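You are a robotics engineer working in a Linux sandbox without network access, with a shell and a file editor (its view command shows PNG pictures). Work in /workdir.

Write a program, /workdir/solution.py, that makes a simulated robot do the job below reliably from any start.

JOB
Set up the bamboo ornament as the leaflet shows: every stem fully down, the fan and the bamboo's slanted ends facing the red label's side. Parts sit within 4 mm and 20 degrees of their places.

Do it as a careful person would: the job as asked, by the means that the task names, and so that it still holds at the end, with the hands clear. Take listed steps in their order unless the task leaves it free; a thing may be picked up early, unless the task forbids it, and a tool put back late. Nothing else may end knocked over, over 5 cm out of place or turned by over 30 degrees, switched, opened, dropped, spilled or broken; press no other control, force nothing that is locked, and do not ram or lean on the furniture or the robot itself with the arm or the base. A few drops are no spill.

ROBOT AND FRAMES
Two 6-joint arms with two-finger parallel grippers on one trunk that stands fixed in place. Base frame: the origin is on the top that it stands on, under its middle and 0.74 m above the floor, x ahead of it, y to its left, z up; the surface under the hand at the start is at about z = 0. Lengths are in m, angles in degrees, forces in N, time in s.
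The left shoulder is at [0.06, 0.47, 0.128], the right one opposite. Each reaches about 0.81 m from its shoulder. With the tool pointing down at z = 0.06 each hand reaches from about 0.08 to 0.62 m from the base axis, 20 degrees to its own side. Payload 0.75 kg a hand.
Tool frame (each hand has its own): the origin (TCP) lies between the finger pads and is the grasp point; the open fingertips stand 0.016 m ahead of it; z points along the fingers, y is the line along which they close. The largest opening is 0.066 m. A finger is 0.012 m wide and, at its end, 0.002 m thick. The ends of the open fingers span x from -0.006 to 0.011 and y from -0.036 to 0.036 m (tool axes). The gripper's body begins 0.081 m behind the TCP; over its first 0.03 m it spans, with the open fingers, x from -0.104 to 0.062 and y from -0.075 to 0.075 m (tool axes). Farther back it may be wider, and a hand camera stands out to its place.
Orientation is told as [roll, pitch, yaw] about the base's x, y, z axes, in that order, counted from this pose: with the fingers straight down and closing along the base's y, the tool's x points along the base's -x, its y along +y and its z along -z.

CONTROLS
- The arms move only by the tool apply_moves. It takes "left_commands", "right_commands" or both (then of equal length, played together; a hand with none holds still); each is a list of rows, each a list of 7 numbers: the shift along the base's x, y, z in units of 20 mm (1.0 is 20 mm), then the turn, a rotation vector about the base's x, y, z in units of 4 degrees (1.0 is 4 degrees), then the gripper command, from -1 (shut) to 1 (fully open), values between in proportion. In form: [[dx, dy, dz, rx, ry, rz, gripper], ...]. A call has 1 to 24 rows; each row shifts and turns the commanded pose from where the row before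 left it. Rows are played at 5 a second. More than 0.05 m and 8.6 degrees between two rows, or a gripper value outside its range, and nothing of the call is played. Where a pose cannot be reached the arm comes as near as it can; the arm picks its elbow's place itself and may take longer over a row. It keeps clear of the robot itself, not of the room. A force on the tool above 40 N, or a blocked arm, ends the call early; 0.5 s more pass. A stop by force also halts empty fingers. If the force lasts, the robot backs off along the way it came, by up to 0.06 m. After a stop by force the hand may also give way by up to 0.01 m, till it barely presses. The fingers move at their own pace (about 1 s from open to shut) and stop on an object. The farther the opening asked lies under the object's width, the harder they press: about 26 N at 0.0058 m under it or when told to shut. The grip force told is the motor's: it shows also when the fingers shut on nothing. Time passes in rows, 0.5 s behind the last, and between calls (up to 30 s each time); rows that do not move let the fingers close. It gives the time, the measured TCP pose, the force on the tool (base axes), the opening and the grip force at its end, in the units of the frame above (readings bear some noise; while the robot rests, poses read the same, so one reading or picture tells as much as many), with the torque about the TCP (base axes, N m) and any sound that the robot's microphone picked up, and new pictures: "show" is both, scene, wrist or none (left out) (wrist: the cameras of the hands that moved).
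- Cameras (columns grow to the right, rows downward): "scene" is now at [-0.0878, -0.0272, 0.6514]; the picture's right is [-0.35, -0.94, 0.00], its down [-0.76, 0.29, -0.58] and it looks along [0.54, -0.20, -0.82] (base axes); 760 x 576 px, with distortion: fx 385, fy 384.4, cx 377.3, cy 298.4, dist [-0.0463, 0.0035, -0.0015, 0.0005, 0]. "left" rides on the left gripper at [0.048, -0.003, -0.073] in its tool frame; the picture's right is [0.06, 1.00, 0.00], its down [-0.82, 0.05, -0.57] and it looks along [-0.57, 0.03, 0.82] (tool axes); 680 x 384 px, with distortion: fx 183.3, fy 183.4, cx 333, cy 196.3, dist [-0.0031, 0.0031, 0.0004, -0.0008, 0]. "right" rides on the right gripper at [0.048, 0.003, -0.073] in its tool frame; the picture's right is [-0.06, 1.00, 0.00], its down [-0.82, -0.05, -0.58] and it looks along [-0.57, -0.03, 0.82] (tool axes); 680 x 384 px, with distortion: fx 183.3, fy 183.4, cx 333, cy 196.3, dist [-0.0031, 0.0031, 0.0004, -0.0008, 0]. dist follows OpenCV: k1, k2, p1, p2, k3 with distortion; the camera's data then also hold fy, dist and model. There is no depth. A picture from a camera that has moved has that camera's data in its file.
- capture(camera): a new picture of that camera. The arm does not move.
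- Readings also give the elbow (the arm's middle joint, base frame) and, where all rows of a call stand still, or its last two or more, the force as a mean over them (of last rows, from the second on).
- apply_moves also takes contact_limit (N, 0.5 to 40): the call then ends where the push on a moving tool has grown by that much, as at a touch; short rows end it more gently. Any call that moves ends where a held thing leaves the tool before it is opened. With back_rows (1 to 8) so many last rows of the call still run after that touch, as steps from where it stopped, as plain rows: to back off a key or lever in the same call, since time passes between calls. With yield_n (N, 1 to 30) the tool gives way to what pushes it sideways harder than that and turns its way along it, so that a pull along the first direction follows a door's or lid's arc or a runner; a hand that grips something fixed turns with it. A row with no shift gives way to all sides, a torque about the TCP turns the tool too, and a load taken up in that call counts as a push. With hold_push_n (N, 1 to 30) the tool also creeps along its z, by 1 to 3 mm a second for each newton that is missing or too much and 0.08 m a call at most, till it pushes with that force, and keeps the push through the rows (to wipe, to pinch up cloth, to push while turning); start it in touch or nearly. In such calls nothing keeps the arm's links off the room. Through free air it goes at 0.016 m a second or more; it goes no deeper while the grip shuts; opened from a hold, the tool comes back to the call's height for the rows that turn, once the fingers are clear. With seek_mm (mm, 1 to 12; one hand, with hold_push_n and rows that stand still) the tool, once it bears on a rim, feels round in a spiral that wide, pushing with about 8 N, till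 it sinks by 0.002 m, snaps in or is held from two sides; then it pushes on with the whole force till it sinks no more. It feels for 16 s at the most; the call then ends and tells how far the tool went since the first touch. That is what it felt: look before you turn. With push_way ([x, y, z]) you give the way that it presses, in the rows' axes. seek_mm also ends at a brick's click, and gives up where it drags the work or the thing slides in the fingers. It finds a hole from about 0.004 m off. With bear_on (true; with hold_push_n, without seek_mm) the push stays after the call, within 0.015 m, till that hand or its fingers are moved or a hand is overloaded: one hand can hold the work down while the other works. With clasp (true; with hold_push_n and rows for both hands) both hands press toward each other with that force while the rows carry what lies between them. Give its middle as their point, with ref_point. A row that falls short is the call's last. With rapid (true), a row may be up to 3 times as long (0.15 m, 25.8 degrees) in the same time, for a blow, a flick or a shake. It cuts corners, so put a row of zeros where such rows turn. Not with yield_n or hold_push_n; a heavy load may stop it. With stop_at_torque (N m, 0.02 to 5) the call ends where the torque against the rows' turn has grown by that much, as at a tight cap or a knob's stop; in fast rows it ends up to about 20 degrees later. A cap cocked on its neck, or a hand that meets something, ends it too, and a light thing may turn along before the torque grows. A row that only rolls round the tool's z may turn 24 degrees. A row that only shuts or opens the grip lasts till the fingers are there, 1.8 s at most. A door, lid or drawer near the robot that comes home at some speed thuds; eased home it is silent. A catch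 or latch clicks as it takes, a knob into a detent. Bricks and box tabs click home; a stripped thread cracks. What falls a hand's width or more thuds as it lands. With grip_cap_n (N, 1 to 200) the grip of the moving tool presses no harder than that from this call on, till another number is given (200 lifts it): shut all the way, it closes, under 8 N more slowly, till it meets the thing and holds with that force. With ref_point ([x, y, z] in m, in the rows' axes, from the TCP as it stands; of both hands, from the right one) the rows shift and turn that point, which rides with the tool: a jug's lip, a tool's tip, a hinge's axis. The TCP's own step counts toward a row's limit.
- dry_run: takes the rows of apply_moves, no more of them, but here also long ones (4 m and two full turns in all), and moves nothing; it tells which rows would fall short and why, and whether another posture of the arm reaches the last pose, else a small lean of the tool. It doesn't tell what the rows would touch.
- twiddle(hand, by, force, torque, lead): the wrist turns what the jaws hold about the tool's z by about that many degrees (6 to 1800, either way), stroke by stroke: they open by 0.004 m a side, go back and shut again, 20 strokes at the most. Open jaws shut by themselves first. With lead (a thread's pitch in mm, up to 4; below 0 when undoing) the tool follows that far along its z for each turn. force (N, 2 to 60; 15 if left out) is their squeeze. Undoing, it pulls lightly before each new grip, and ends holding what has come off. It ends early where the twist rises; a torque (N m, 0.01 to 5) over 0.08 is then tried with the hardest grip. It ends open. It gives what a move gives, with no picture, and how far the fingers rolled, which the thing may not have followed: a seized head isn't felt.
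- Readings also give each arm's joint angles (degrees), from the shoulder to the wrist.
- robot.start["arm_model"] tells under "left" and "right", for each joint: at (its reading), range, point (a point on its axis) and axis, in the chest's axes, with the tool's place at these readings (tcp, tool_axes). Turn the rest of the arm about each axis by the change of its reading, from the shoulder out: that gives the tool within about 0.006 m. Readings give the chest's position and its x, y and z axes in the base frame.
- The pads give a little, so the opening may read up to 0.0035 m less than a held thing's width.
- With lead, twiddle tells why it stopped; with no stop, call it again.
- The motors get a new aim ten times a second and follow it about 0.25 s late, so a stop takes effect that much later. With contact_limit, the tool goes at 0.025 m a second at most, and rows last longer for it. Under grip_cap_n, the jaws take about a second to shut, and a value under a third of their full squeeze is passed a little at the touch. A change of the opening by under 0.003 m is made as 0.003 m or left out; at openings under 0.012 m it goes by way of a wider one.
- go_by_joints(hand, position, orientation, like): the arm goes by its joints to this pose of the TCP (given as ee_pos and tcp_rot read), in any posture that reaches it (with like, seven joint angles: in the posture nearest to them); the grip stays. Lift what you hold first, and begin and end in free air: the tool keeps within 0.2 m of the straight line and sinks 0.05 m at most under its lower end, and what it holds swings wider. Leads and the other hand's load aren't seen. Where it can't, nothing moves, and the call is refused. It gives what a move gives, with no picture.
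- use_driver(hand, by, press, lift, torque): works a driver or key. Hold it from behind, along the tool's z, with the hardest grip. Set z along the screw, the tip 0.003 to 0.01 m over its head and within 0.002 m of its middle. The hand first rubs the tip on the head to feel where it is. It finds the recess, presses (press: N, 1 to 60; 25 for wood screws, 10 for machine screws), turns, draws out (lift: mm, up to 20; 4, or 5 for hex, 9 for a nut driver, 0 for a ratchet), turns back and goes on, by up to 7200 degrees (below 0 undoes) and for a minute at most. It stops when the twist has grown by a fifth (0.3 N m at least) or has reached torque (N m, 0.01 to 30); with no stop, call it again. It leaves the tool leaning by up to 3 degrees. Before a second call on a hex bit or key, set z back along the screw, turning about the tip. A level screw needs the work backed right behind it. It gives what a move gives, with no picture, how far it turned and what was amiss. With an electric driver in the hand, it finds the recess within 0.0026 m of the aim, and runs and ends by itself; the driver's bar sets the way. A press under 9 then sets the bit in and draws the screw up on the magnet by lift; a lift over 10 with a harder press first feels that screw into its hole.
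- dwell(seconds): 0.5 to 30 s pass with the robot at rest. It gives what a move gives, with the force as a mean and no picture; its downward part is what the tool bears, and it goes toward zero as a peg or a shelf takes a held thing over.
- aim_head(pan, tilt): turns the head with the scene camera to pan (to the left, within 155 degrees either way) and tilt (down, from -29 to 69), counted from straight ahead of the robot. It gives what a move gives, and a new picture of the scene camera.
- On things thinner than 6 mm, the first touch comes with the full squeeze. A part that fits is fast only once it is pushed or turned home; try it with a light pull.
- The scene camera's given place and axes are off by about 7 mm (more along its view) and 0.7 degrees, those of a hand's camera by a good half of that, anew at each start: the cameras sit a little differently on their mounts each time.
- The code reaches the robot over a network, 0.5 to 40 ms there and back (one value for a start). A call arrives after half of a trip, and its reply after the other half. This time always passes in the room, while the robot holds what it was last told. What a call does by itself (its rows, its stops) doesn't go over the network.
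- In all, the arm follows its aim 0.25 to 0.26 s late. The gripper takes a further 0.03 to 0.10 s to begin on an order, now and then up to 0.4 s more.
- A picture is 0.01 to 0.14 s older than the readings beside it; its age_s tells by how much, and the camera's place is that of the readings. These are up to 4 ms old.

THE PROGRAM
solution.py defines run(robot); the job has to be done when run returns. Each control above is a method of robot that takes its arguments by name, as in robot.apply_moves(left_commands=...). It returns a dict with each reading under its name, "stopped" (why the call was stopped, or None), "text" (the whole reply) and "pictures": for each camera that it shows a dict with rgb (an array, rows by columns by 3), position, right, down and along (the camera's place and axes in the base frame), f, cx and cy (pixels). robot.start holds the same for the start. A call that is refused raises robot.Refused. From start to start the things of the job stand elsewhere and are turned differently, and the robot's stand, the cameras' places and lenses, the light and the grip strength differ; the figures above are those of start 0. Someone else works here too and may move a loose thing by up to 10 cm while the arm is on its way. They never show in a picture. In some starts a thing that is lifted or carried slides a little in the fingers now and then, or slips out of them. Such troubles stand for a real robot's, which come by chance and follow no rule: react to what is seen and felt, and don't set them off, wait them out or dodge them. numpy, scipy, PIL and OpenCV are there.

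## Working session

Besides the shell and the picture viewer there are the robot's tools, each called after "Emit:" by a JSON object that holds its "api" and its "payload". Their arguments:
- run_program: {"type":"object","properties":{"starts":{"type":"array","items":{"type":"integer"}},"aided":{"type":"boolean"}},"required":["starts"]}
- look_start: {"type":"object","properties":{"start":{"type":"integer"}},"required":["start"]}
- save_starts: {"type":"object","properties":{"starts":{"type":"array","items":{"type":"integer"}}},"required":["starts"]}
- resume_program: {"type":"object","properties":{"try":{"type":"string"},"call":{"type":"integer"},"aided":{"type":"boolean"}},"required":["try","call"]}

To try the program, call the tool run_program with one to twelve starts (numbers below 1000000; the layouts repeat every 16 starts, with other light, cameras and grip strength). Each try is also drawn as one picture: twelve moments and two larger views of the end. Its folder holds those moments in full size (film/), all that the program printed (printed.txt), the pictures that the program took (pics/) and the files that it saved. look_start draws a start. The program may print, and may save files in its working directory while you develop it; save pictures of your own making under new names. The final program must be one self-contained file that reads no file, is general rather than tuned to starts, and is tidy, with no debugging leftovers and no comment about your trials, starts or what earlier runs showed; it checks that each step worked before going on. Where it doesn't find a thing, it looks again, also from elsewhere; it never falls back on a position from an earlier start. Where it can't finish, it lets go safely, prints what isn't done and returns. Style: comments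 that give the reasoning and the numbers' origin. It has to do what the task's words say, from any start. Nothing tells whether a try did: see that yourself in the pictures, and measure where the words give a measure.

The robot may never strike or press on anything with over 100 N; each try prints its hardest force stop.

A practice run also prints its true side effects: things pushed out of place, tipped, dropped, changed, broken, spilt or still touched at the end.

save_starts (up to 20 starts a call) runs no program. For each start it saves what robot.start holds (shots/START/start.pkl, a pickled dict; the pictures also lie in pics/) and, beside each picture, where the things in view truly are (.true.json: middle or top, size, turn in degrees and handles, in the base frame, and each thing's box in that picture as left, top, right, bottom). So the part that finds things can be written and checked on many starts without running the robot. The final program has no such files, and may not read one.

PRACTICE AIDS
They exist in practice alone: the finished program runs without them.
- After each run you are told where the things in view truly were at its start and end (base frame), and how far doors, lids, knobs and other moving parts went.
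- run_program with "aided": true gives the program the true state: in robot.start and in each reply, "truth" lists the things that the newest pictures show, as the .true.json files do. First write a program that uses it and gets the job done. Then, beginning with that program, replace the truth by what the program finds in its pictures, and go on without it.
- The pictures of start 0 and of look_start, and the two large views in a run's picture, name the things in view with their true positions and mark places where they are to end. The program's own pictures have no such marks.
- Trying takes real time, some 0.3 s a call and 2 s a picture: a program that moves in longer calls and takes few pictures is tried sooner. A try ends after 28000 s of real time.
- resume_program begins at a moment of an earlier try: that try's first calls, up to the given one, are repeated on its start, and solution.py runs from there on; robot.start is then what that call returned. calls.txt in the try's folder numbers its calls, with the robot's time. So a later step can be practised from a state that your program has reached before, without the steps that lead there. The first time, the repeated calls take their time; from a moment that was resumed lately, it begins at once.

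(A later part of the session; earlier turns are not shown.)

```bash
cd /workdir && cat src/h_plan.py
```

```text
# ---------------------------------------------------------------- where to look from

def outlooks(arm, targets, distances, shun_other):
    """Postures, clear of everything, from which the arm's camera has one of the targets in the
    open upper part of its picture. Gives them with the camera's poses."""
    count, rng = len(targets), arm.scene.rng
    roll = rng.uniform(-np.pi, np.pi, count) * (rng.random(count) < 0.5)
    tools = (tool_facing(rng.uniform(-np.pi, np.pi, count), rng.uniform(0, 85 * DEG, count))
             @ turn(Z, roll))
    cameras = tools @ arm.camera
    pixels = rng.uniform([0.2, 0.16], [0.8, 0.33], (count, 2)) * arm.lens.size
    rays = unit((cameras[:, :3, :3] @ arm.lens.rays(pixels)[..., None])[..., 0])
    tools[:, :3, 3] = targets - rays * rng.uniform(*distances, (count, 1)) - cameras[:, :3, 3]
    q, room = posture(tools, arm.shoulder)
    good = np.flatnonzero(room > 2 * DEG)[:400]
    good = good[arm.clearance(q[good], shun_other=shun_other) > 16 * MM]
    return q[good], tools[good] @ arm.camera


def showing(lens, area, cameras, points, near):
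    """How well each camera shows each point, from 0 to 1, and from which direction. Beyond `near`
    things get small; flat views come out dark, and steep ones hide a part's stem under its head."""
    toward = cameras[..., None, :3, 3] - points
    inside = lookup(area, lens.pixels(carry(inverse(cameras), points))) > 0
    slope = np.interp(unit(toward)[..., 2], [0.25, 0.5, 0.87, 1], [0.02, 1, 1, 0.35])
    return inside * slope * np.minimum(1, near / norm(toward)) ** 2, unit(toward)


def offers(arm, points, weights, distances, earlier, solids, shun_other=False):
    """Outlooks on some points: postures, camera poses, and how much each adds to earlier views.
    A point that has been seen is worth less, and hardly anything from the same direction."""
    targets = points[arm.scene.rng.choice(len(points), 4000, p=weights / weights.sum())]
    q, cameras = outlooks(arm, targets, distances, shun_other)
    near = np.mean(distances)
    # The arm comes to rest a degree or two off, so the points must be well inside the picture.
    area = cv2.erode(arm.lens.open_area(arm.camera, arm.width), np.ones((21, 21), np.uint8))
    gain, directions = showing(arm.lens, area, cameras, points, near)
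    for view in earlier:
        seen, direction = showing(view.lens, view.bits, view.camera, points, near)
        alike = np.exp(-norm(directions - direction) ** 2 / 0.6)
        gain *= 1 - seen * view.sees(points, solids) * (0.3 + 0.65 * alike)
    best = np.argsort(-gain @ weights)[:max(60, 4000 // len(points))]
    screen = arm.other.screen(arm.other.ahead[:1]) if shun_other else None
    free = unhidden(cameras[best, :3, 3], points, solids, screen)
    return q[best], cameras[best], (gain[best] * free) @ weights


# ---------------------------------------------------------------- how to hold a part

AZIMUTHS = np.arange(0, 360, 10) * DEG
BACK_OFF = 45 * MM              # the fingers come and go along their own axis from this far
HOVER = (HOLE_DEPTH + 12) * MM  # over its seat, a part waits 12 mm above the hole
LET_GO = 12 * MM                # it is let go this far above its seat, and slides down the rest
SPARE = 10 * MM                 # the fingers open at least this much wider than what they take
REPICK, HANDOVER = 6, 12        # what these detours cost, on the scale of ease()


class Grasps:
    """The ways to hold a kind of part. Each has a height on its axis, a tilt (0: from the top,
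    180: from the foot) and a depth (how far the TCP goes past the axis), and comes in all
    AZIMUTHS round the axis. `tools` are the tool's poses in the part's frame."""

    def __init__(self, kind):
        hold, self.tilt, self.depth = grid(range(len(kind.holds)), np.r_[0:91:10, 110, 130, 155, 180],
                                           [-12, -7, 0]).T
        self.height, half = np.array(kind.holds)[hold.astype(int)].T
        self.width = 2 * half * MM
        self.tools = (along(Z, self.height[:, None] * MM) @ tool_facing(AZIMUTHS, self.tilt[:, None] * DEG)
                      @ along(Z, self.depth[:, None] * MM))
        # A hold with the fingertips alone is less sure, and so is one from the side: there the
        # part can swing about the line between the pads, and the arm is at its softest.
        self.cost = (self.depth / 9) ** 2 + np.sin(self.tilt * DEG) ** 2
        if isinstance(kind, Bamboo):  # if it slides in the fingers, its slanted end gives no hold
            self.cost += 1.5 * np.exp((self.height - kind.neck) / 14)
        own = kind.solids(ORIGIN)
        self.usable = np.zeros(self.tools.shape[:2], bool)
        for n, tools in enumerate(self.tools):
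            if self.depth[n] < -10 and half[n] > STEM:
                continue
            tools = tools if kind.depth else tools[:1]
            shut, apart = gripper_balls(self.width[n] + 3 * MM), gripper_balls(self.width[n] + SPARE)
            coming = tools[:, None] @ along(Z, np.linspace(0, -BACK_OFF, 4))
            self.usable[n] = ((gaps(carry(tools, shut[:, :3]), shut[:, 3], own).min(-1) > 0)
                              & (gaps(carry(coming, apart[:, :3]), apart[:, 3], own).min((1, 2)) > 4 * MM))

    def rate(self, rating, wanted):
        """Applies a rating to the wanted grasps; gives a table (way, azimuth) of costs."""
        costs = np.full(self.usable.shape, np.inf)
        for width in np.unique(self.width):
            chosen = np.broadcast_to(wanted, costs.shape) & (self.width == width)[:, None]
            if chosen.any():
                costs[chosen] = rating(self.tools[chosen], width)
        return costs


GRASPS = {kind: Grasps(kind) for kind in set(ORDER)}


def ease(arm, stages, solids, shun_other=False):
    """Rates short straight moves that belong together. A stage is (tool poses, opening).
    Gives a cost for each move, infinite where it cannot be made."""
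    q, room = posture(np.array([tools for tools, _ in stages]), arm.shoulder)
    swing, room = np.abs(q - q[0]).max((0, 2)), room.min(0)
    gap = np.where((room > 0) & (swing < 55 * DEG), AMPLE, -1.0)
    for postures, (_, opening) in zip(q, stages):
        alive = np.flatnonzero(gap > 0)
        for some in np.array_split(alive, len(alive) // 600 + 1):
            gap[some] = np.minimum(gap[some], arm.clearance(postures[some], gripper_balls(opening),
                                                            solids, shun_other))
    cost = (6 * np.exp(-gap.clip(0) / (5 * MM)) + 1.5 * np.exp(-room.clip(0) / (7 * DEG))
            + (swing / (35 * DEG)) ** 2
            + sum(4 * np.exp(-(norm((q[0] - bad) * arm.LEVERS) / 0.12) ** 2) for bad in arm.shunned))
    return np.where(gap > 1 * MM, cost, np.inf)


def backed_off(tools, share=1.0):
    return tools @ along(Z, -share * BACK_OFF)


def open_stages(tools, width):
    return [(backed_off(tools, share), width + SPARE) for share in (0, 0.5, 1)]


def best_opening(arm, tool, width, solids):
    """The opening that leaves as much room inside the fingers as outside, up to 14 mm a side."""
    q = posture(backed_off(tool, np.linspace(0, 1, 4)), arm.shoulder)[0]
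    return max(np.minimum(width + np.r_[8:29:4] * MM, WIDEST), key=lambda opening: min(
        (opening - width) / 2, arm.clearance(q, gripper_balls(opening), solids).min()))


def placing_ease(arm, part, hole, tools, width):
    """For grasps given as tool poses in the frame of the hole's seat."""
    seat = arm.scene.seat(hole)
    return ease(arm, open_stages(seat @ along(Z, LET_GO) @ tools, width)
                + [(seat @ along(Z, HOVER) @ tools, width)], arm.scene.obstacles(part))


def way_out(part):
    """The shift that frees a part: up its axis out of a hole, else straight up."""
    return (part.frame[:3, 2] if part.upright else Z) * HOVER


def picking_ease(arm, part, tools, width):
    tools = part.frame @ tools
    cost = ease(arm, open_stages(tools, width) + [(shift(way_out(part)) @ tools, width)], arm.scene.around(part))
    tips = gripper_balls(width + SPARE)[[0, 3, len(FINGER_BALLS), len(FINGER_BALLS) + 3], :3]
    return np.where(carry(tools, tips)[..., 2].min(-1) > 2 * MM, cost, np.inf)


def best_of(tables):
    """The cheapest entry of {arm: costs (way, azimuth)}: cost, arm, way, azimuth."""
    arm = min(tables, key=lambda arm: tables[arm].min())
    return tables[arm].min(), arm, *np.unravel_index(tables[arm].argmin(), tables[arm].shape)


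class Plan:
    """The costs of bringing a part into its hole. One that no hand can put in facing the right
    way goes in turned and is picked up again. `whim` adds chance, so that a new try differs."""

    def __init__(self, arms, part, hole, whim):
        self.arms, self.part, self.hole, self.whim = arms, part, hole, whim
        self.grasps = grasps = GRASPS[part.kind]
        self.holding = np.where(grasps.usable, grasps.cost[:, None], np.inf)
        self.holding += whim * arms[0].scene.rng.random(self.holding.shape)
        placing = {arm: grasps.rate(lambda *grasp: placing_ease(arm, part, hole, *grasp),
                                    grasps.usable.any(1, keepdims=True)) for arm in arms}
        count = len(AZIMUTHS)
        # What is left to do once it is in the hole, turned by each of the AZIMUTHS.
        self.turning = np.zeros(count)
        if part.kind.faces:
            once = REPICK + np.array([min((self.holding + costs + np.roll(costs, -n, 1)).min()
                                          for costs in placing.values()) for n in range(count)])
            once[::count // part.kind.faces] = 0
            self.turning = np.min([once[n] + np.roll(once, n) for n in range(count)], 0)
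        # What is left to do once a hand has it in each grasp.
        self.home = {arm: np.min([np.roll(costs, -n, 1) + self.turning[n] for n in range(count)], 0)
                     for arm, costs in placing.items()}

    def taking_over(self, taker, tool, width):
        """The costs (way, azimuth) of taking the part out of a hand that has it at `tool`. Only the
        grasps that promise most, by and large, are worked out."""
        giver = np.vstack([np.c_[carry(frame, balls[:, :3]), balls[:, 3]] for frame, opening in
                           open_stages(tool, width)[::2] for balls in [gripper_balls(opening)]])

        def rating(tools, width):
            balls = gripper_balls(width + SPARE)
            centres = carry(np.array([tools, backed_off(tools, 0.6)]), balls[:, :3])
            gap = gaps(centres, balls[:, 3], [], (giver[:, :3], giver[:, 3])).min((0, 2))
            return np.where(gap > 4 * MM, 8 * np.exp(-gap.clip(0) / (6 * MM)), np.inf)

        draw = self.holding + self.onward(taker) + 5 * taker.scene.rng.random(self.holding.shape)
        return self.holding + self.grasps.rate(rating, np.isfinite(draw) & (draw <= np.sort(draw, None)[800]))

    def onward(self, arm):
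        """Roughly what is left to do: a hand that cannot place the part can still hand it back."""
        return np.minimum(self.home[arm], 2 * HANDOVER)

    def totals(self, taking):
        """Adds what is left to do to {arm: costs of taking the part}. If it cannot be placed well
        from any of these grasps, the best few at each height are weighed for handing it over."""
        grasps, totals = self.grasps, {arm: costs + self.home[arm] for arm, costs in taking.items()}
        if best_of(totals)[0] < HANDOVER + 6:
            return totals
        for arm, costs in taking.items():
            ways = np.argsort(costs.min(1))[:np.isfinite(costs).any(1).sum()]
            for height in np.unique(grasps.height):
                for way in ways[grasps.height[ways] == height][:3]:
                    grasp = way, costs[way].argmin()
                    rest = self.taking_over(arm.other, grasps.tools[grasp], grasps.width[way]) + self.onward(arm.other)
                    totals[arm][grasp] = min(totals[arm][grasp], costs[grasp] + HANDOVER + rest.min())
        return totals

    def first_grasp(self):
        """Cost, arm, way and azimuth of the best way to pick the part up."""
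        grasps = self.grasps
        # A lying part that is taken far from its middle may swing down as it is lifted.
        lever = (grasps.height[:, None] - self.part.kind.length / 2) * norm(self.part.frame[:2, 2])
        return best_of(self.totals({
            arm: self.holding + (lever / 30) ** 2
            + grasps.rate(lambda *grasp: picking_ease(arm, self.part, *grasp), grasps.usable) for arm in self.arms}))

    def seating(self):
        """Cost and turn of the best way to put the part in as it is held."""
        arm = self.part.holder
        costs = (placing_ease(arm, self.part, self.hole, turn(Z, AZIMUTHS) @ inverse(self.part.grip), arm.width)
                 + self.turning + self.whim * arm.scene.rng.random(len(AZIMUTHS)))
        return costs.min(), AZIMUTHS[costs.argmin()]

    def meeting(self):
        """Where both hands can have the held part: its frame, and the taker's way and azimuth."""
        giver, taker, grasps = self.part.holder, self.part.holder.other, self.grasps
        rng, solids, held = giver.scene.rng, giver.scene.obstacles(), inverse(self.part.grip)
        costs, found = self.totals({taker: self.taking_over(taker, held, giver.width)})[taker], []
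        for grasp in zip(*np.unravel_index(np.argsort(costs, None)[:30], costs.shape)):
            # Between the arms and low, so that it would not fall far.
            frames = (pose(Rotation.random(3000, rng).as_matrix(),
                           rng.uniform([0.15, -0.2, 0.1], [0.42, 0.2, 0.3], (3000, 3)))
                      @ along(Z, -self.part.kind.heart * MM))
            hands = (giver, held, giver.width), (taker, grasps.tools[grasp], grasps.width[grasp[0]])
            for arm, tool, _ in hands:
                frames = frames[posture(frames @ tool, arm.shoulder)[1] > 5 * DEG]
            frames = frames[giver.clearance(posture(frames @ held, giver.shoulder)[0], shun_other=False) > 20 * MM]
            if len(frames):
                total = (costs[grasp] + 4 * frames[:, 2, 3]
                         + sum(ease(arm, open_stages(frames @ tool, width), solids) for arm, tool, width in hands))
                found.append((total.min(), frames[total.argmin()], *grasp))
        cost, *best = min(found, key=lambda entry: entry[0], default=[np.inf])
        if not np.isfinite(cost):
            raise Trouble(f"the {self.part.kind.name} cannot be handed over as it is held")
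        return best


def resting_place(part):
    """The tool pose that lays a held part as low as it can on a free piece of the table."""
    arm, count = part.holder, 6000
    rng, solids = arm.scene.rng, [solid for solid in arm.scene.obstacles() if solid is not TABLE]
    tools = (tool_facing(rng.uniform(-np.pi, np.pi, count), rng.uniform(0, 80 * DEG, count))
             @ turn(Z, rng.uniform(-np.pi, np.pi, count)))
    balls = arm.on_tool()
    lowest = (carry(tools, balls[:, :3])[..., 2] - balls[:, 3]).min(1)
    tools[:, :3, 3] = np.c_[rng.uniform([0.1, -0.35], [0.45, 0.12], (count, 2)), 3 * MM - lowest]
    tools = tools[posture(tools, arm.shoulder)[1] > 0]
    own = part.balls_in(part.grip)
    centres = carry(tools, own[:, :3])
    stages = open_stages(tools, arm.width) + [(shift(HOVER * Z) @ tools, arm.width)]
    cost = (ease(arm, stages, solids + [TABLE.lowered(5 * MM)]) + centres[..., 2].mean(1) / (5 * MM)
            + (AMPLE - gaps(centres, own[:, 3], solids).min(1)) / (2 * MM))
    if not np.isfinite(cost).any():
        raise Trouble(f"there is no room to put the {part.kind.name} down")
    return tools[cost.argmin()]
```

```bash
cd /workdir && cat src/i_job.py
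```

```text
# ---------------------------------------------------------------- the job

CELLS = grid(np.arange(0.05, 0.62, 0.04), np.arange(-0.6, 0.2, 0.04), [0.03])  # the table, in spots
CLOSE, FAR = (0.11, 0.22), (0.2, 0.42)  # distances to look from


class Job:
    def __init__(self, robot):
        self.scene = Scene()
        self.arms = [Arm(robot, side, self.scene) for side in ("right", "left")]
        self.arms[0].other, self.arms[1].other = self.arms[::-1]
        self.attempt = {}  # {arm: tool pose} of the grasp or the placing that is under way

    @property
    def held(self):
        return self.arms[0].load or self.arms[1].load

    # ------------------------------------------------------------ looking

    def look_at(self, points, distances, earlier=(), weights=None, without=None, arms=None, merit=None):
        """Takes the view of some points that adds most to earlier ones. Gives None if there is
        none. An arm that holds a part stays where it is; an idle one gets out of the way."""
        weights = np.ones(len(points)) if weights is None else weights
        choices = []
        for arm in arms or [arm for arm in self.arms if not arm.load]:
            q, cameras, gain = offers(arm, points, weights, distances, earlier,
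                                      self.scene.things(without), bool(arm.other.load))
            gain *= (merit(q, cameras) if merit else 1) / (1 + 0.2 * norm((q - arm.q) * arm.LEVERS))
            choices += [(gain[n], arm, q[n]) for n in np.argsort(-gain)[:4] if gain[n] > 0]
        for _, arm, q in sorted(choices, key=lambda choice: -choice[0]):
            try:
                if not arm.other.load:
                    arm.make_room()
                return arm.travel(q, picture=True)
            except NoWay:
                continue
        return None

    def survey(self):
        """Looks the table over with both hand cameras. Most views also show the base's holes,
        from postures as different as can be, and so tell how each arm's readings are off."""
        scene, views, sightings = self.scene, [], []
        for arm, wanted in zip(self.arms, (9, 6)):
            def merit(q, cameras):
                been = [view.reading[0] for view in views if view.arm is arm]
                novelty = np.minimum(cdist(q, been).min(1), 1.6) if been else 1
                if scene.base is None:
                    return novelty
                mouths = carry(scene.base, HOLE_MOUTHS)
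                seen, directions = showing(arm.lens, arm.lens.open_area(arm.camera, arm.width),
                                           cameras, mouths, 0.27)
                return novelty * (0.1 + seen.min(1) * (directions[:, 0, 2] > 0.6))

            for _ in range(2 * wanted + 4):
                if sum(sighting[0].arm is arm for sighting in sightings) >= wanted:
                    break
                points, weights = CELLS, np.ones(len(CELLS))
                if scene.base is not None:
                    points = np.vstack([CELLS, carry(scene.base, HOLE_MOUTHS)])
                    weights = np.r_[weights, [len(CELLS) / len(HOLES) / 2] * len(HOLES)]
                view = self.look_at(points, FAR, views, weights, arms=[arm], merit=merit)
                if view:
                    views.append(view)
                    holes = find_holes(view)
                    if holes:
                        sightings.append((view, *holes))
                        scene.base, _ = calibrate(self.arms, sightings)
        for view in views:
            view.place()
        sightings = [(view, *holes) for view in views if (holes := find_holes(view))]
        if any(sum(sighting[0].arm is arm for sighting in sightings) < 3 for arm in self.arms):
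            raise Trouble("the base was not found")
        _, misfits = calibrate(self.arms, sightings)
        limit = max(1.1, np.median(misfits))
        scene.base, _ = calibrate(self.arms, [s for s, misfit in zip(sightings, misfits) if misfit <= limit])
        for arm in self.arms:
            balance(arm.lens, [view for view in views if view.arm is arm])
        for view in views:
            view.place()
        scene.leaflet = find_leaflet(views, scene)
        self.take_stock(views)

    def take_stock(self, views):
        """Finds the lost parts in these views, and takes more of them till all are sure: close
        ones of what is doubtful, others from wherever the table has been seen least and, since
        the fan hardly shows edge on, from new sides of the stands."""
        scene = self.scene
        # A bamboo may pass for a shorter one, and any green for needles: hence this order.
        wanted = sorted((part for part in scene.parts if part.lost),
                        key=lambda part: (part.kind is PINE, -part.kind.length))
        hints = {part: part.place for part in wanted}
        for rounds_left in range(5, -1, -1):
            doubtful = []
            for part in (part for part in wanted if part.lost):
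                fit = find_part(part.kind, hints[part], views, scene)
                if fit and fit.merit > part.kind.plain * np.interp(rounds_left, [0, 4], [0.62, 0.8]):
                    part.put(fit.frame)
                elif fit and fit.merit > FAINT:
                    hints[part] = fit.frame
                    doubtful.append(axis_points(part.kind, fit.frame))
            find_stands(views, scene)
            scene.mind_the_lost()
            if not (rounds_left and scene.sought):
                break
            stands = [carry(stand.frame, stand.half * grid([-0.6, 0.6], [-0.6, 0.6], [5]))
                      for stand in scene.stands.values() if len(doubtful) < len(scene.sought) or rounds_left < 4]
            for points, distances in [(points, CLOSE) for points in doubtful * 2 + stands] + [(CELLS, FAR)]:
                view = self.look_at(points, distances, views)
                views += [view] if view else []
        # Now that it is known what hides what, all can be measured better.
        for part in (part for part in wanted if not part.lost):
            fit = fit_standing(part.kind, part.frame, views, scene, scene.things(part))
            if borne_out(fit):
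                part.put(fit.frame)

    def search(self):
        """Something is not where it was. Looks the table over anew, most of all around the last
        places of what is missing, and gives up all that the new views speak against."""
        scene, views = self.scene, []
        scene.unseen = []
        self.withdraw()
        for arm in self.arms:
            arm.set_opening(WIDEST)
        scene.mind_the_lost()
        weights = 0.2 + sum(np.exp(-(norm(CELLS - part.place[:3, 3]) / 0.13) ** 2)
                            for part in scene.parts if part.lost and part.place is not None)
        for _ in range(5):
            view = self.look_at(CELLS, (0.16, 0.34), views, weights * np.ones(len(CELLS)))
            views += [view] if view else []
        track_base(views, scene)
        for part in scene.standing():
            part.lost = absent(part, self.fit(part, part_guess(part.kind, part.frame, 2, 2, 8), views), views, scene)
        track_stands(views, scene)
        self.take_stock(views)

    def fit(self, part, guess, views, by_colour=False):
        scene = self.scene
        return Fitter(part.kind.look, guess, views, scene.things(part), scene.looks(part)).locate(scene.rng, by_colour)

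    def verify(self, parts, views):
        """Measures parts in their holes. More views are taken of one that seems to be amiss."""
        scene = self.scene
        track_base(views, scene)
        for part in parts:
            hole, points = scene.hole_of(part), axis_points(part.kind, part.frame)
            guess = Guess(part.frame, part.frame, (0.7, 0.7, 4), (2, 2, 12 if part.kind.faces else 0))
            for more in (True, True, False):
                fit = self.fit(part, guess, best_views(views, points, 4))
                if borne_out(fit):
                    part.put(fit.frame)
                if not more or borne_out(fit) and scene.done(hole):
                    break
                view = self.look_at(points, CLOSE, views, without=part)
                if view:
                    views.append(view)
                    track_base([view], scene)
            part.lost = belied(fit)

    def inspect(self):
        """Goes over the whole ornament from several sides: a later part may have upset an earlier."""
        parts, views = [part for part in self.scene.parts if self.scene.hole_of(part) is not None], []
        points = np.vstack([part.point([45, part.kind.length - 15]) for part in parts])
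        for _ in range(4):
            view = self.look_at(points + 25 * MM * Z, (0.15, 0.26), views)
            views += [view] if view else []
        self.verify(parts, views)

    # ------------------------------------------------------------ handling

    def pick(self, arm, part, way, azimuth):
        """Takes a part up, or out of the other hand."""
        scene, kind, giver = self.scene, part.kind, part.holder
        grasp, width = GRASPS[kind].tools[way, azimuth], GRASPS[kind].width[way]
        self.attempt = {arm: part.frame @ grasp}
        if not giver:
            arm.make_room()
        arm.get_clear()
        arm.set_opening(width + 2 * SPARE if giver else
                        best_opening(arm, part.frame @ grasp, width, scene.around(part)))
        views = [arm.travel(posture(backed_off(part.frame @ grasp), arm.shoulder)[0], picture=True)]
        if giver:
            if not borne_out(self.measure(part, views + [giver.look()])):
                raise Trouble(f"the {kind.name} is not seen between the hands")
        else:
            fit = self.fit(part, part_guess(kind, part.frame, 2, 2, 6), views)
            if borne_out(fit):
                part.put(fit.frame)
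            elif absent(part, fit, views, scene):
                part.lost = True
                raise Trouble(f"the {kind.name} is not where it was")
        tool, opening = part.frame @ grasp, arm.opening
        arm.settle(backed_off(tool), (4, 3, 12))
        try:
            arm.glide(backed_off(tool, 0.4))
            arm.glide(tool)
            arm.settle(tool, (2.5, 2, 2.5))
            arm.set_opening(0)
            if not arm.grips(width):
                raise Trouble(f"the fingers did not close on the {kind.name}")
        except Trouble:
            part.lost = not giver  # things are not as they were thought to be, or have been upset
            self.let_go(arm, opening)
            raise
        out, foot = way_out(part), part.point([5])
        part.pass_to(arm)
        # The fingers have centred it.
        part.grip[1, 3] -= carry(part.grip, GRASPS[kind].height[way] * MM * Z[None])[0, 1]
        if giver:
            self.let_go(giver, giver.width + 2 * SPARE)
            return
        arm.lift(out)
        views = [arm.look()]
        self.measure(part, views)
        # A stem may jam in its hole and take the light stand along; then both are set down again.
        for half, stand in scene.stands.items():
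            if stand.distance(foot)[0] < 0 and not stand_stays(half, views, scene, 4):
                arm.lift(-out)
                self.let_go(arm, opening)
                part.lost = True
                raise Trouble(f"the stand has come up with the {kind.name}")

    def let_go(self, arm, opening, picture=False):
        arm.set_opening(opening)
        if arm.load:
            arm.load.pass_to(None)
        return arm.glide(backed_off(arm.tool), picture)

    def measure(self, part, views, swing=3):
        """Finds out how a held part sits in the fingers, and gives that Fit. A pose far from the
        expected one has to fit clearly better to be believed."""
        fit = self.fit(part, grip_guess(part, 1, swing), views)
        for _ in range(3 * (fit.merit < part.kind.plain)):
            far = self.fit(part, grip_guess(part, 3, 20), views, by_colour=True)
            fit = max(fit, far._replace(merit=far.merit - 0.12), key=lambda fit: fit.merit)
        if borne_out(fit):
            part.put(fit.frame)
        return fit

    def sight(self, part, spot, watching=False):
        """Measures a held part against the base, with its own hand's camera and with the other
        one. That looks at a spot from the side; it goes there first unless it is `watching` it."""
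        scene, arm, base, grip = self.scene, part.holder, self.scene.base, part.grip
        # It should see the foot now, the stem and the head over the spot, and some of the base.
        points = np.vstack([part.point([3]), spot + np.outer([4, 13, 26, 42, 12 + part.kind.heart], Z * MM),
                            carry(base, HOLE_MOUTHS + 4 * MM * Z)])
        weights = np.r_[1, 3, 3, 1.5, 1, 1.5, [0.25] * len(HOLES)]

        def crosswise(_, cameras):
            return 1 - 0.6 * (unit(cameras[:, :3, 3] - spot) @ swing_way(part)) ** 2

        views = [arm.look(), arm.other.look()] if watching else [arm.look()]
        for stays in (watching, False, False):
            view = None if stays else self.look_at(points, CLOSE, views, weights, merit=crosswise)
            views += [view] if view else []
            track_base(views, scene)
            if np.abs(carry(scene.base, HOLE_MOUTHS) - carry(base, HOLE_MOUTHS)).max() > 10 * MM:
                raise Trouble("the base has been moved")
            # Views that do not show the swing would only spoil what is known of it.
            fit = self.measure(part, views, 3 if any(swing_shows(part, view, scene.things()) for view in views) else 0.5)
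            if borne_out(fit):
                break
        # Seen along its length, bamboo mirrors the base. Such a faint outline will do if it is
        # just where it should be.
        if fit.merit < FAINT or norm(fit.frame[:3, 3] - part.frame[:3, 3]) > 3 * MM:
            raise Unseen(f"the {part.kind.name} is not seen in the fingers")
        part.put(fit.frame)
        if norm(part.grip[:3, 3] - grip[:3, 3]) > 12 * MM:
            raise Trouble(f"the {part.kind.name} has shifted in the fingers")

    def lower(self, part, mouth, aside):
        """Lowers a part into a hole in short steps, steering its foot to a point `aside` from
        the middle. The joints give about a millimetre for a newton, so a foot that lands on the
        rim shows as steps that fall short while the force grows."""
        arm, aim, inside, owed, idle_force, mark = part.holder, mouth + aside, False, 0, -np.inf, -2.8 * MM
        for _ in range(24):
            foot = part.point(0)
            height = foot[2] - mouth[2]
            if height < LET_GO - (HOLE_DEPTH - 2) * MM:
                return
            if height < -3 * MM and not inside:
                aim, inside = foot, True  # the hole has shown where it truly is
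            miss = (aim - foot) * [1, 1, 0]
            if norm(miss) < (0.8 if inside else 0.5) * MM or -3 * MM < height < 1 * MM:
                miss[:] = 0  # on the rim, a sideways move would drag the base along
            down = 3.5 * MM if -5 * MM < height < 9 * MM else 5.5 * MM
            arm.nudge(0.8 * miss - down * Z)
            short = down - (foot[2] - part.point(0)[2])
            owed = owed + short if short > 0.4 * down else 0
            if height > 3 * MM:
                idle_force = max(idle_force, arm.force[2])  # the joints' friction
            if owed > (10 if height > 8 * MM else 6) * MM or owed > 2 * MM and arm.force[2] > idle_force + 3:
                # Eased, a foot that has only caught on its chamfer slips in; then it is worth going on.
                arm.nudge(0.6 * owed * Z)
                if part.point(0)[2] - mouth[2] > mark:
                    return
                mark, owed = part.point(0)[2] - mouth[2] - 1 * MM, 0

    def insert(self, part, hole, turned):
        scene, arm = self.scene, part.holder

        def mouth():
            return carry(scene.base, HOLE_MOUTHS)[hole]

        def tool_at(height):
            return scene.seat(hole) @ turn(Z, turned) @ along(Z, height) @ inverse(part.grip)

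        self.attempt = {arm: tool_at(LET_GO)}
        arm.make_room()
        arm.other.set_opening(WIDEST)
        # Held from the side, it swings along its own camera's line of sight, and the bamboos may
        # hide its hole from the other camera. So that one first gets to see it high above them.
        if tool_at(0)[2, 2] > -0.8 and hole > ORDER.index(MIDDLE):
            with suppress(NoWay):
                arm.travel(posture(arm.clear_of(tool_at(HOVER), 0.12), arm.shoulder)[0])
                self.sight(part, part.point(0))
            arm.make_room()
        # It arrives well clear of its neighbours, as it is not yet known just how it is held.
        arm.travel(posture(arm.clear_of(tool_at(HOVER), 10 * MM), arm.shoulder)[0])
        arm.ahead = [tool_at(HOVER), tool_at(LET_GO), backed_off(tool_at(LET_GO))]
        self.sight(part, mouth())
        arm.settle(tool_at(HOVER + 10 * MM), (3, 3, 3))
        arm.glide(tool_at(HOVER))
        self.sight(part, mouth(), watching=True)
        # A hole takes a foot that is up to 1.8 mm off. If it does not, other views are tried, and
        # then points all round.
        for peck in range(7):
            self.lower(part, mouth(), turn(Z, peck * 90 * DEG)[:3, 0] * (1.8 * MM if peck > 2 else 0))
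            self.sight(part, mouth(), watching=peck != 1)
            height = part.point(0)[2] - HOLE_FLOOR * MM
            if height < (HOLE_DEPTH - 9) * MM:
                break
            arm.lift((HOVER - height) * Z)
            arm.settle(tool_at(HOVER), (3, 3, 4))
        else:
            raise Trouble(f"the {part.kind.name} did not go into its hole")
        view = self.let_go(arm, best_opening(arm, arm.tool, arm.width + 2 * MM, scene.obstacles()), picture=True)
        arm.ahead = []
        part.put(scene.seat(hole) @ turn(Z, heading(part.frame) - heading(scene.base)))
        self.verify([part], [view, arm.other.look()])

    def hand_over(self, plan):
        part, giver = plan.part, plan.part.holder
        frame, way, azimuth = plan.meeting()
        giver.make_room()
        giver.travel(posture(frame @ inverse(part.grip), giver.shoulder)[0])
        self.pick(giver.other, part, way, azimuth)

    def put_down(self, part):
        """Lays a held part on the table. It may roll, so it has to be looked for afterwards."""
        arm, tool = part.holder, resting_place(part)
        arm.make_room()
        arm.travel(posture(shift(HOVER * Z) @ tool, arm.shoulder)[0])
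        arm.glide(tool)
        self.let_go(arm, min(arm.width + 2 * SPARE, WIDEST))
        part.lost = True

    # ------------------------------------------------------------ the whole of it

    def advance(self, hole, whim):
        """Takes the next step toward filling a hole."""
        scene, kind, self.attempt = self.scene, ORDER[hole], {}
        if self.held and self.held.kind is not kind:
            self.put_down(self.held)
        placed = [scene.part_in(other) for other in range(len(HOLES)) if scene.done(other)]
        parts = [part for part in scene.parts if part.kind is kind and part not in placed]
        if not self.held and (scene.unsure or all(part.lost for part in parts)):
            self.search()
            return
        if self.held:
            plan = Plan(self.arms, self.held, hole, whim)
        else:
            parts = [part for part in parts if part is scene.part_in(hole)] or parts
            plans = [Plan(self.arms, part, hole, whim) for part in parts if not part.lost]
            (cost, arm, way, azimuth), plan = min(((plan.first_grasp(), plan) for plan in plans),
                                                  key=lambda entry: entry[0][0])
            if not np.isfinite(cost):
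                # Either the room kept for a lost part bars the way, or this one is misjudged.
                plan.part.lost, scene.sought = not any(part.lost for part in scene.parts), []
                raise Trouble(f"no way was found to take the {kind.name}")
            self.pick(arm, plan.part, way, azimuth)
        cost, turned = plan.seating()
        if np.isfinite(cost):
            self.insert(plan.part, hole, turned)
        else:
            self.hand_over(plan)

    def recover(self, trouble, regrasp):
        """Takes note of a part that has left the fingers, and draws a held one out of the base.
        It is laid down if it is to be grasped anew, or if it is not known how it is held."""
        print("Trying again:", trouble)
        for arm, tool in self.attempt.items():
            arm.shunned.append(posture(tool, arm.shoulder)[0])
        for arm in self.arms:
            arm.ahead, part = [], arm.load
            if part:
                arm.call("dwell", seconds=1)  # emptied fingers take that long to shut
            if part and arm.emptied():
                part.pass_to(None)
                part.lost = True
                # If it has slid back into its hole, the fingers may still be around its tip.
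                arm.set_opening(arm.held_width + SPARE)
                arm.glide(arm.clear_of(arm.tool, CUT * MM))
            elif part:
                foot = carry(inverse(self.scene.base), part.point([0]))[0]
                below = HOLE_FLOOR * MM + HOVER - foot[2]
                if np.abs(foot[:2]).max() < BASE_HALF * MM and below > 0:
                    arm.lift(below * Z)
                if regrasp or isinstance(trouble, Unseen):
                    self.put_down(part)

    def fill(self, hole):
        troubles = 0
        for arm in self.arms:
            arm.shunned = []
        for _ in range(16):
            if self.scene.done(hole):
                return
            try:
                self.advance(hole, whim=min(0.7 * troubles, 3))
            except Trouble as trouble:
                troubles += 1
                try:
                    self.recover(trouble, regrasp=troubles % 3 == 0)
                except Trouble as further:
                    print("Still in trouble:", further)
        if not self.scene.done(hole):
            raise Trouble(f"the {ORDER[hole].name} could not be set")

    def missing(self):
        return [hole for hole in range(len(HOLES)) if not self.scene.done(hole)]

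    def build(self):
        self.survey()
        for _ in range(3):
            for hole in self.missing():
                self.fill(hole)
            self.inspect()
            if not self.missing():
                return

    def withdraw(self):
        for arm in self.arms:
            arm.make_room()

    def leave(self):
        """Lets go of what is still held, and takes both hands away."""
        for _ in range(3):
            with suppress(Trouble):
                if self.held:
                    self.put_down(self.held)
        for arm in self.arms:
            if arm.load:
                arm.touch_down()
                self.let_go(arm, min(arm.width + 2 * SPARE, WIDEST))
        self.withdraw()


def run(robot):
    job = Job(robot)
    for stage in job.build, job.leave:
        try:
            stage()
        except Trouble as trouble:
            print("Giving up:", trouble)
    missing = [ORDER[hole].name for hole in job.missing()]
    print("Not in place: " + ", ".join(missing) if missing else "The ornament is set up.")
```

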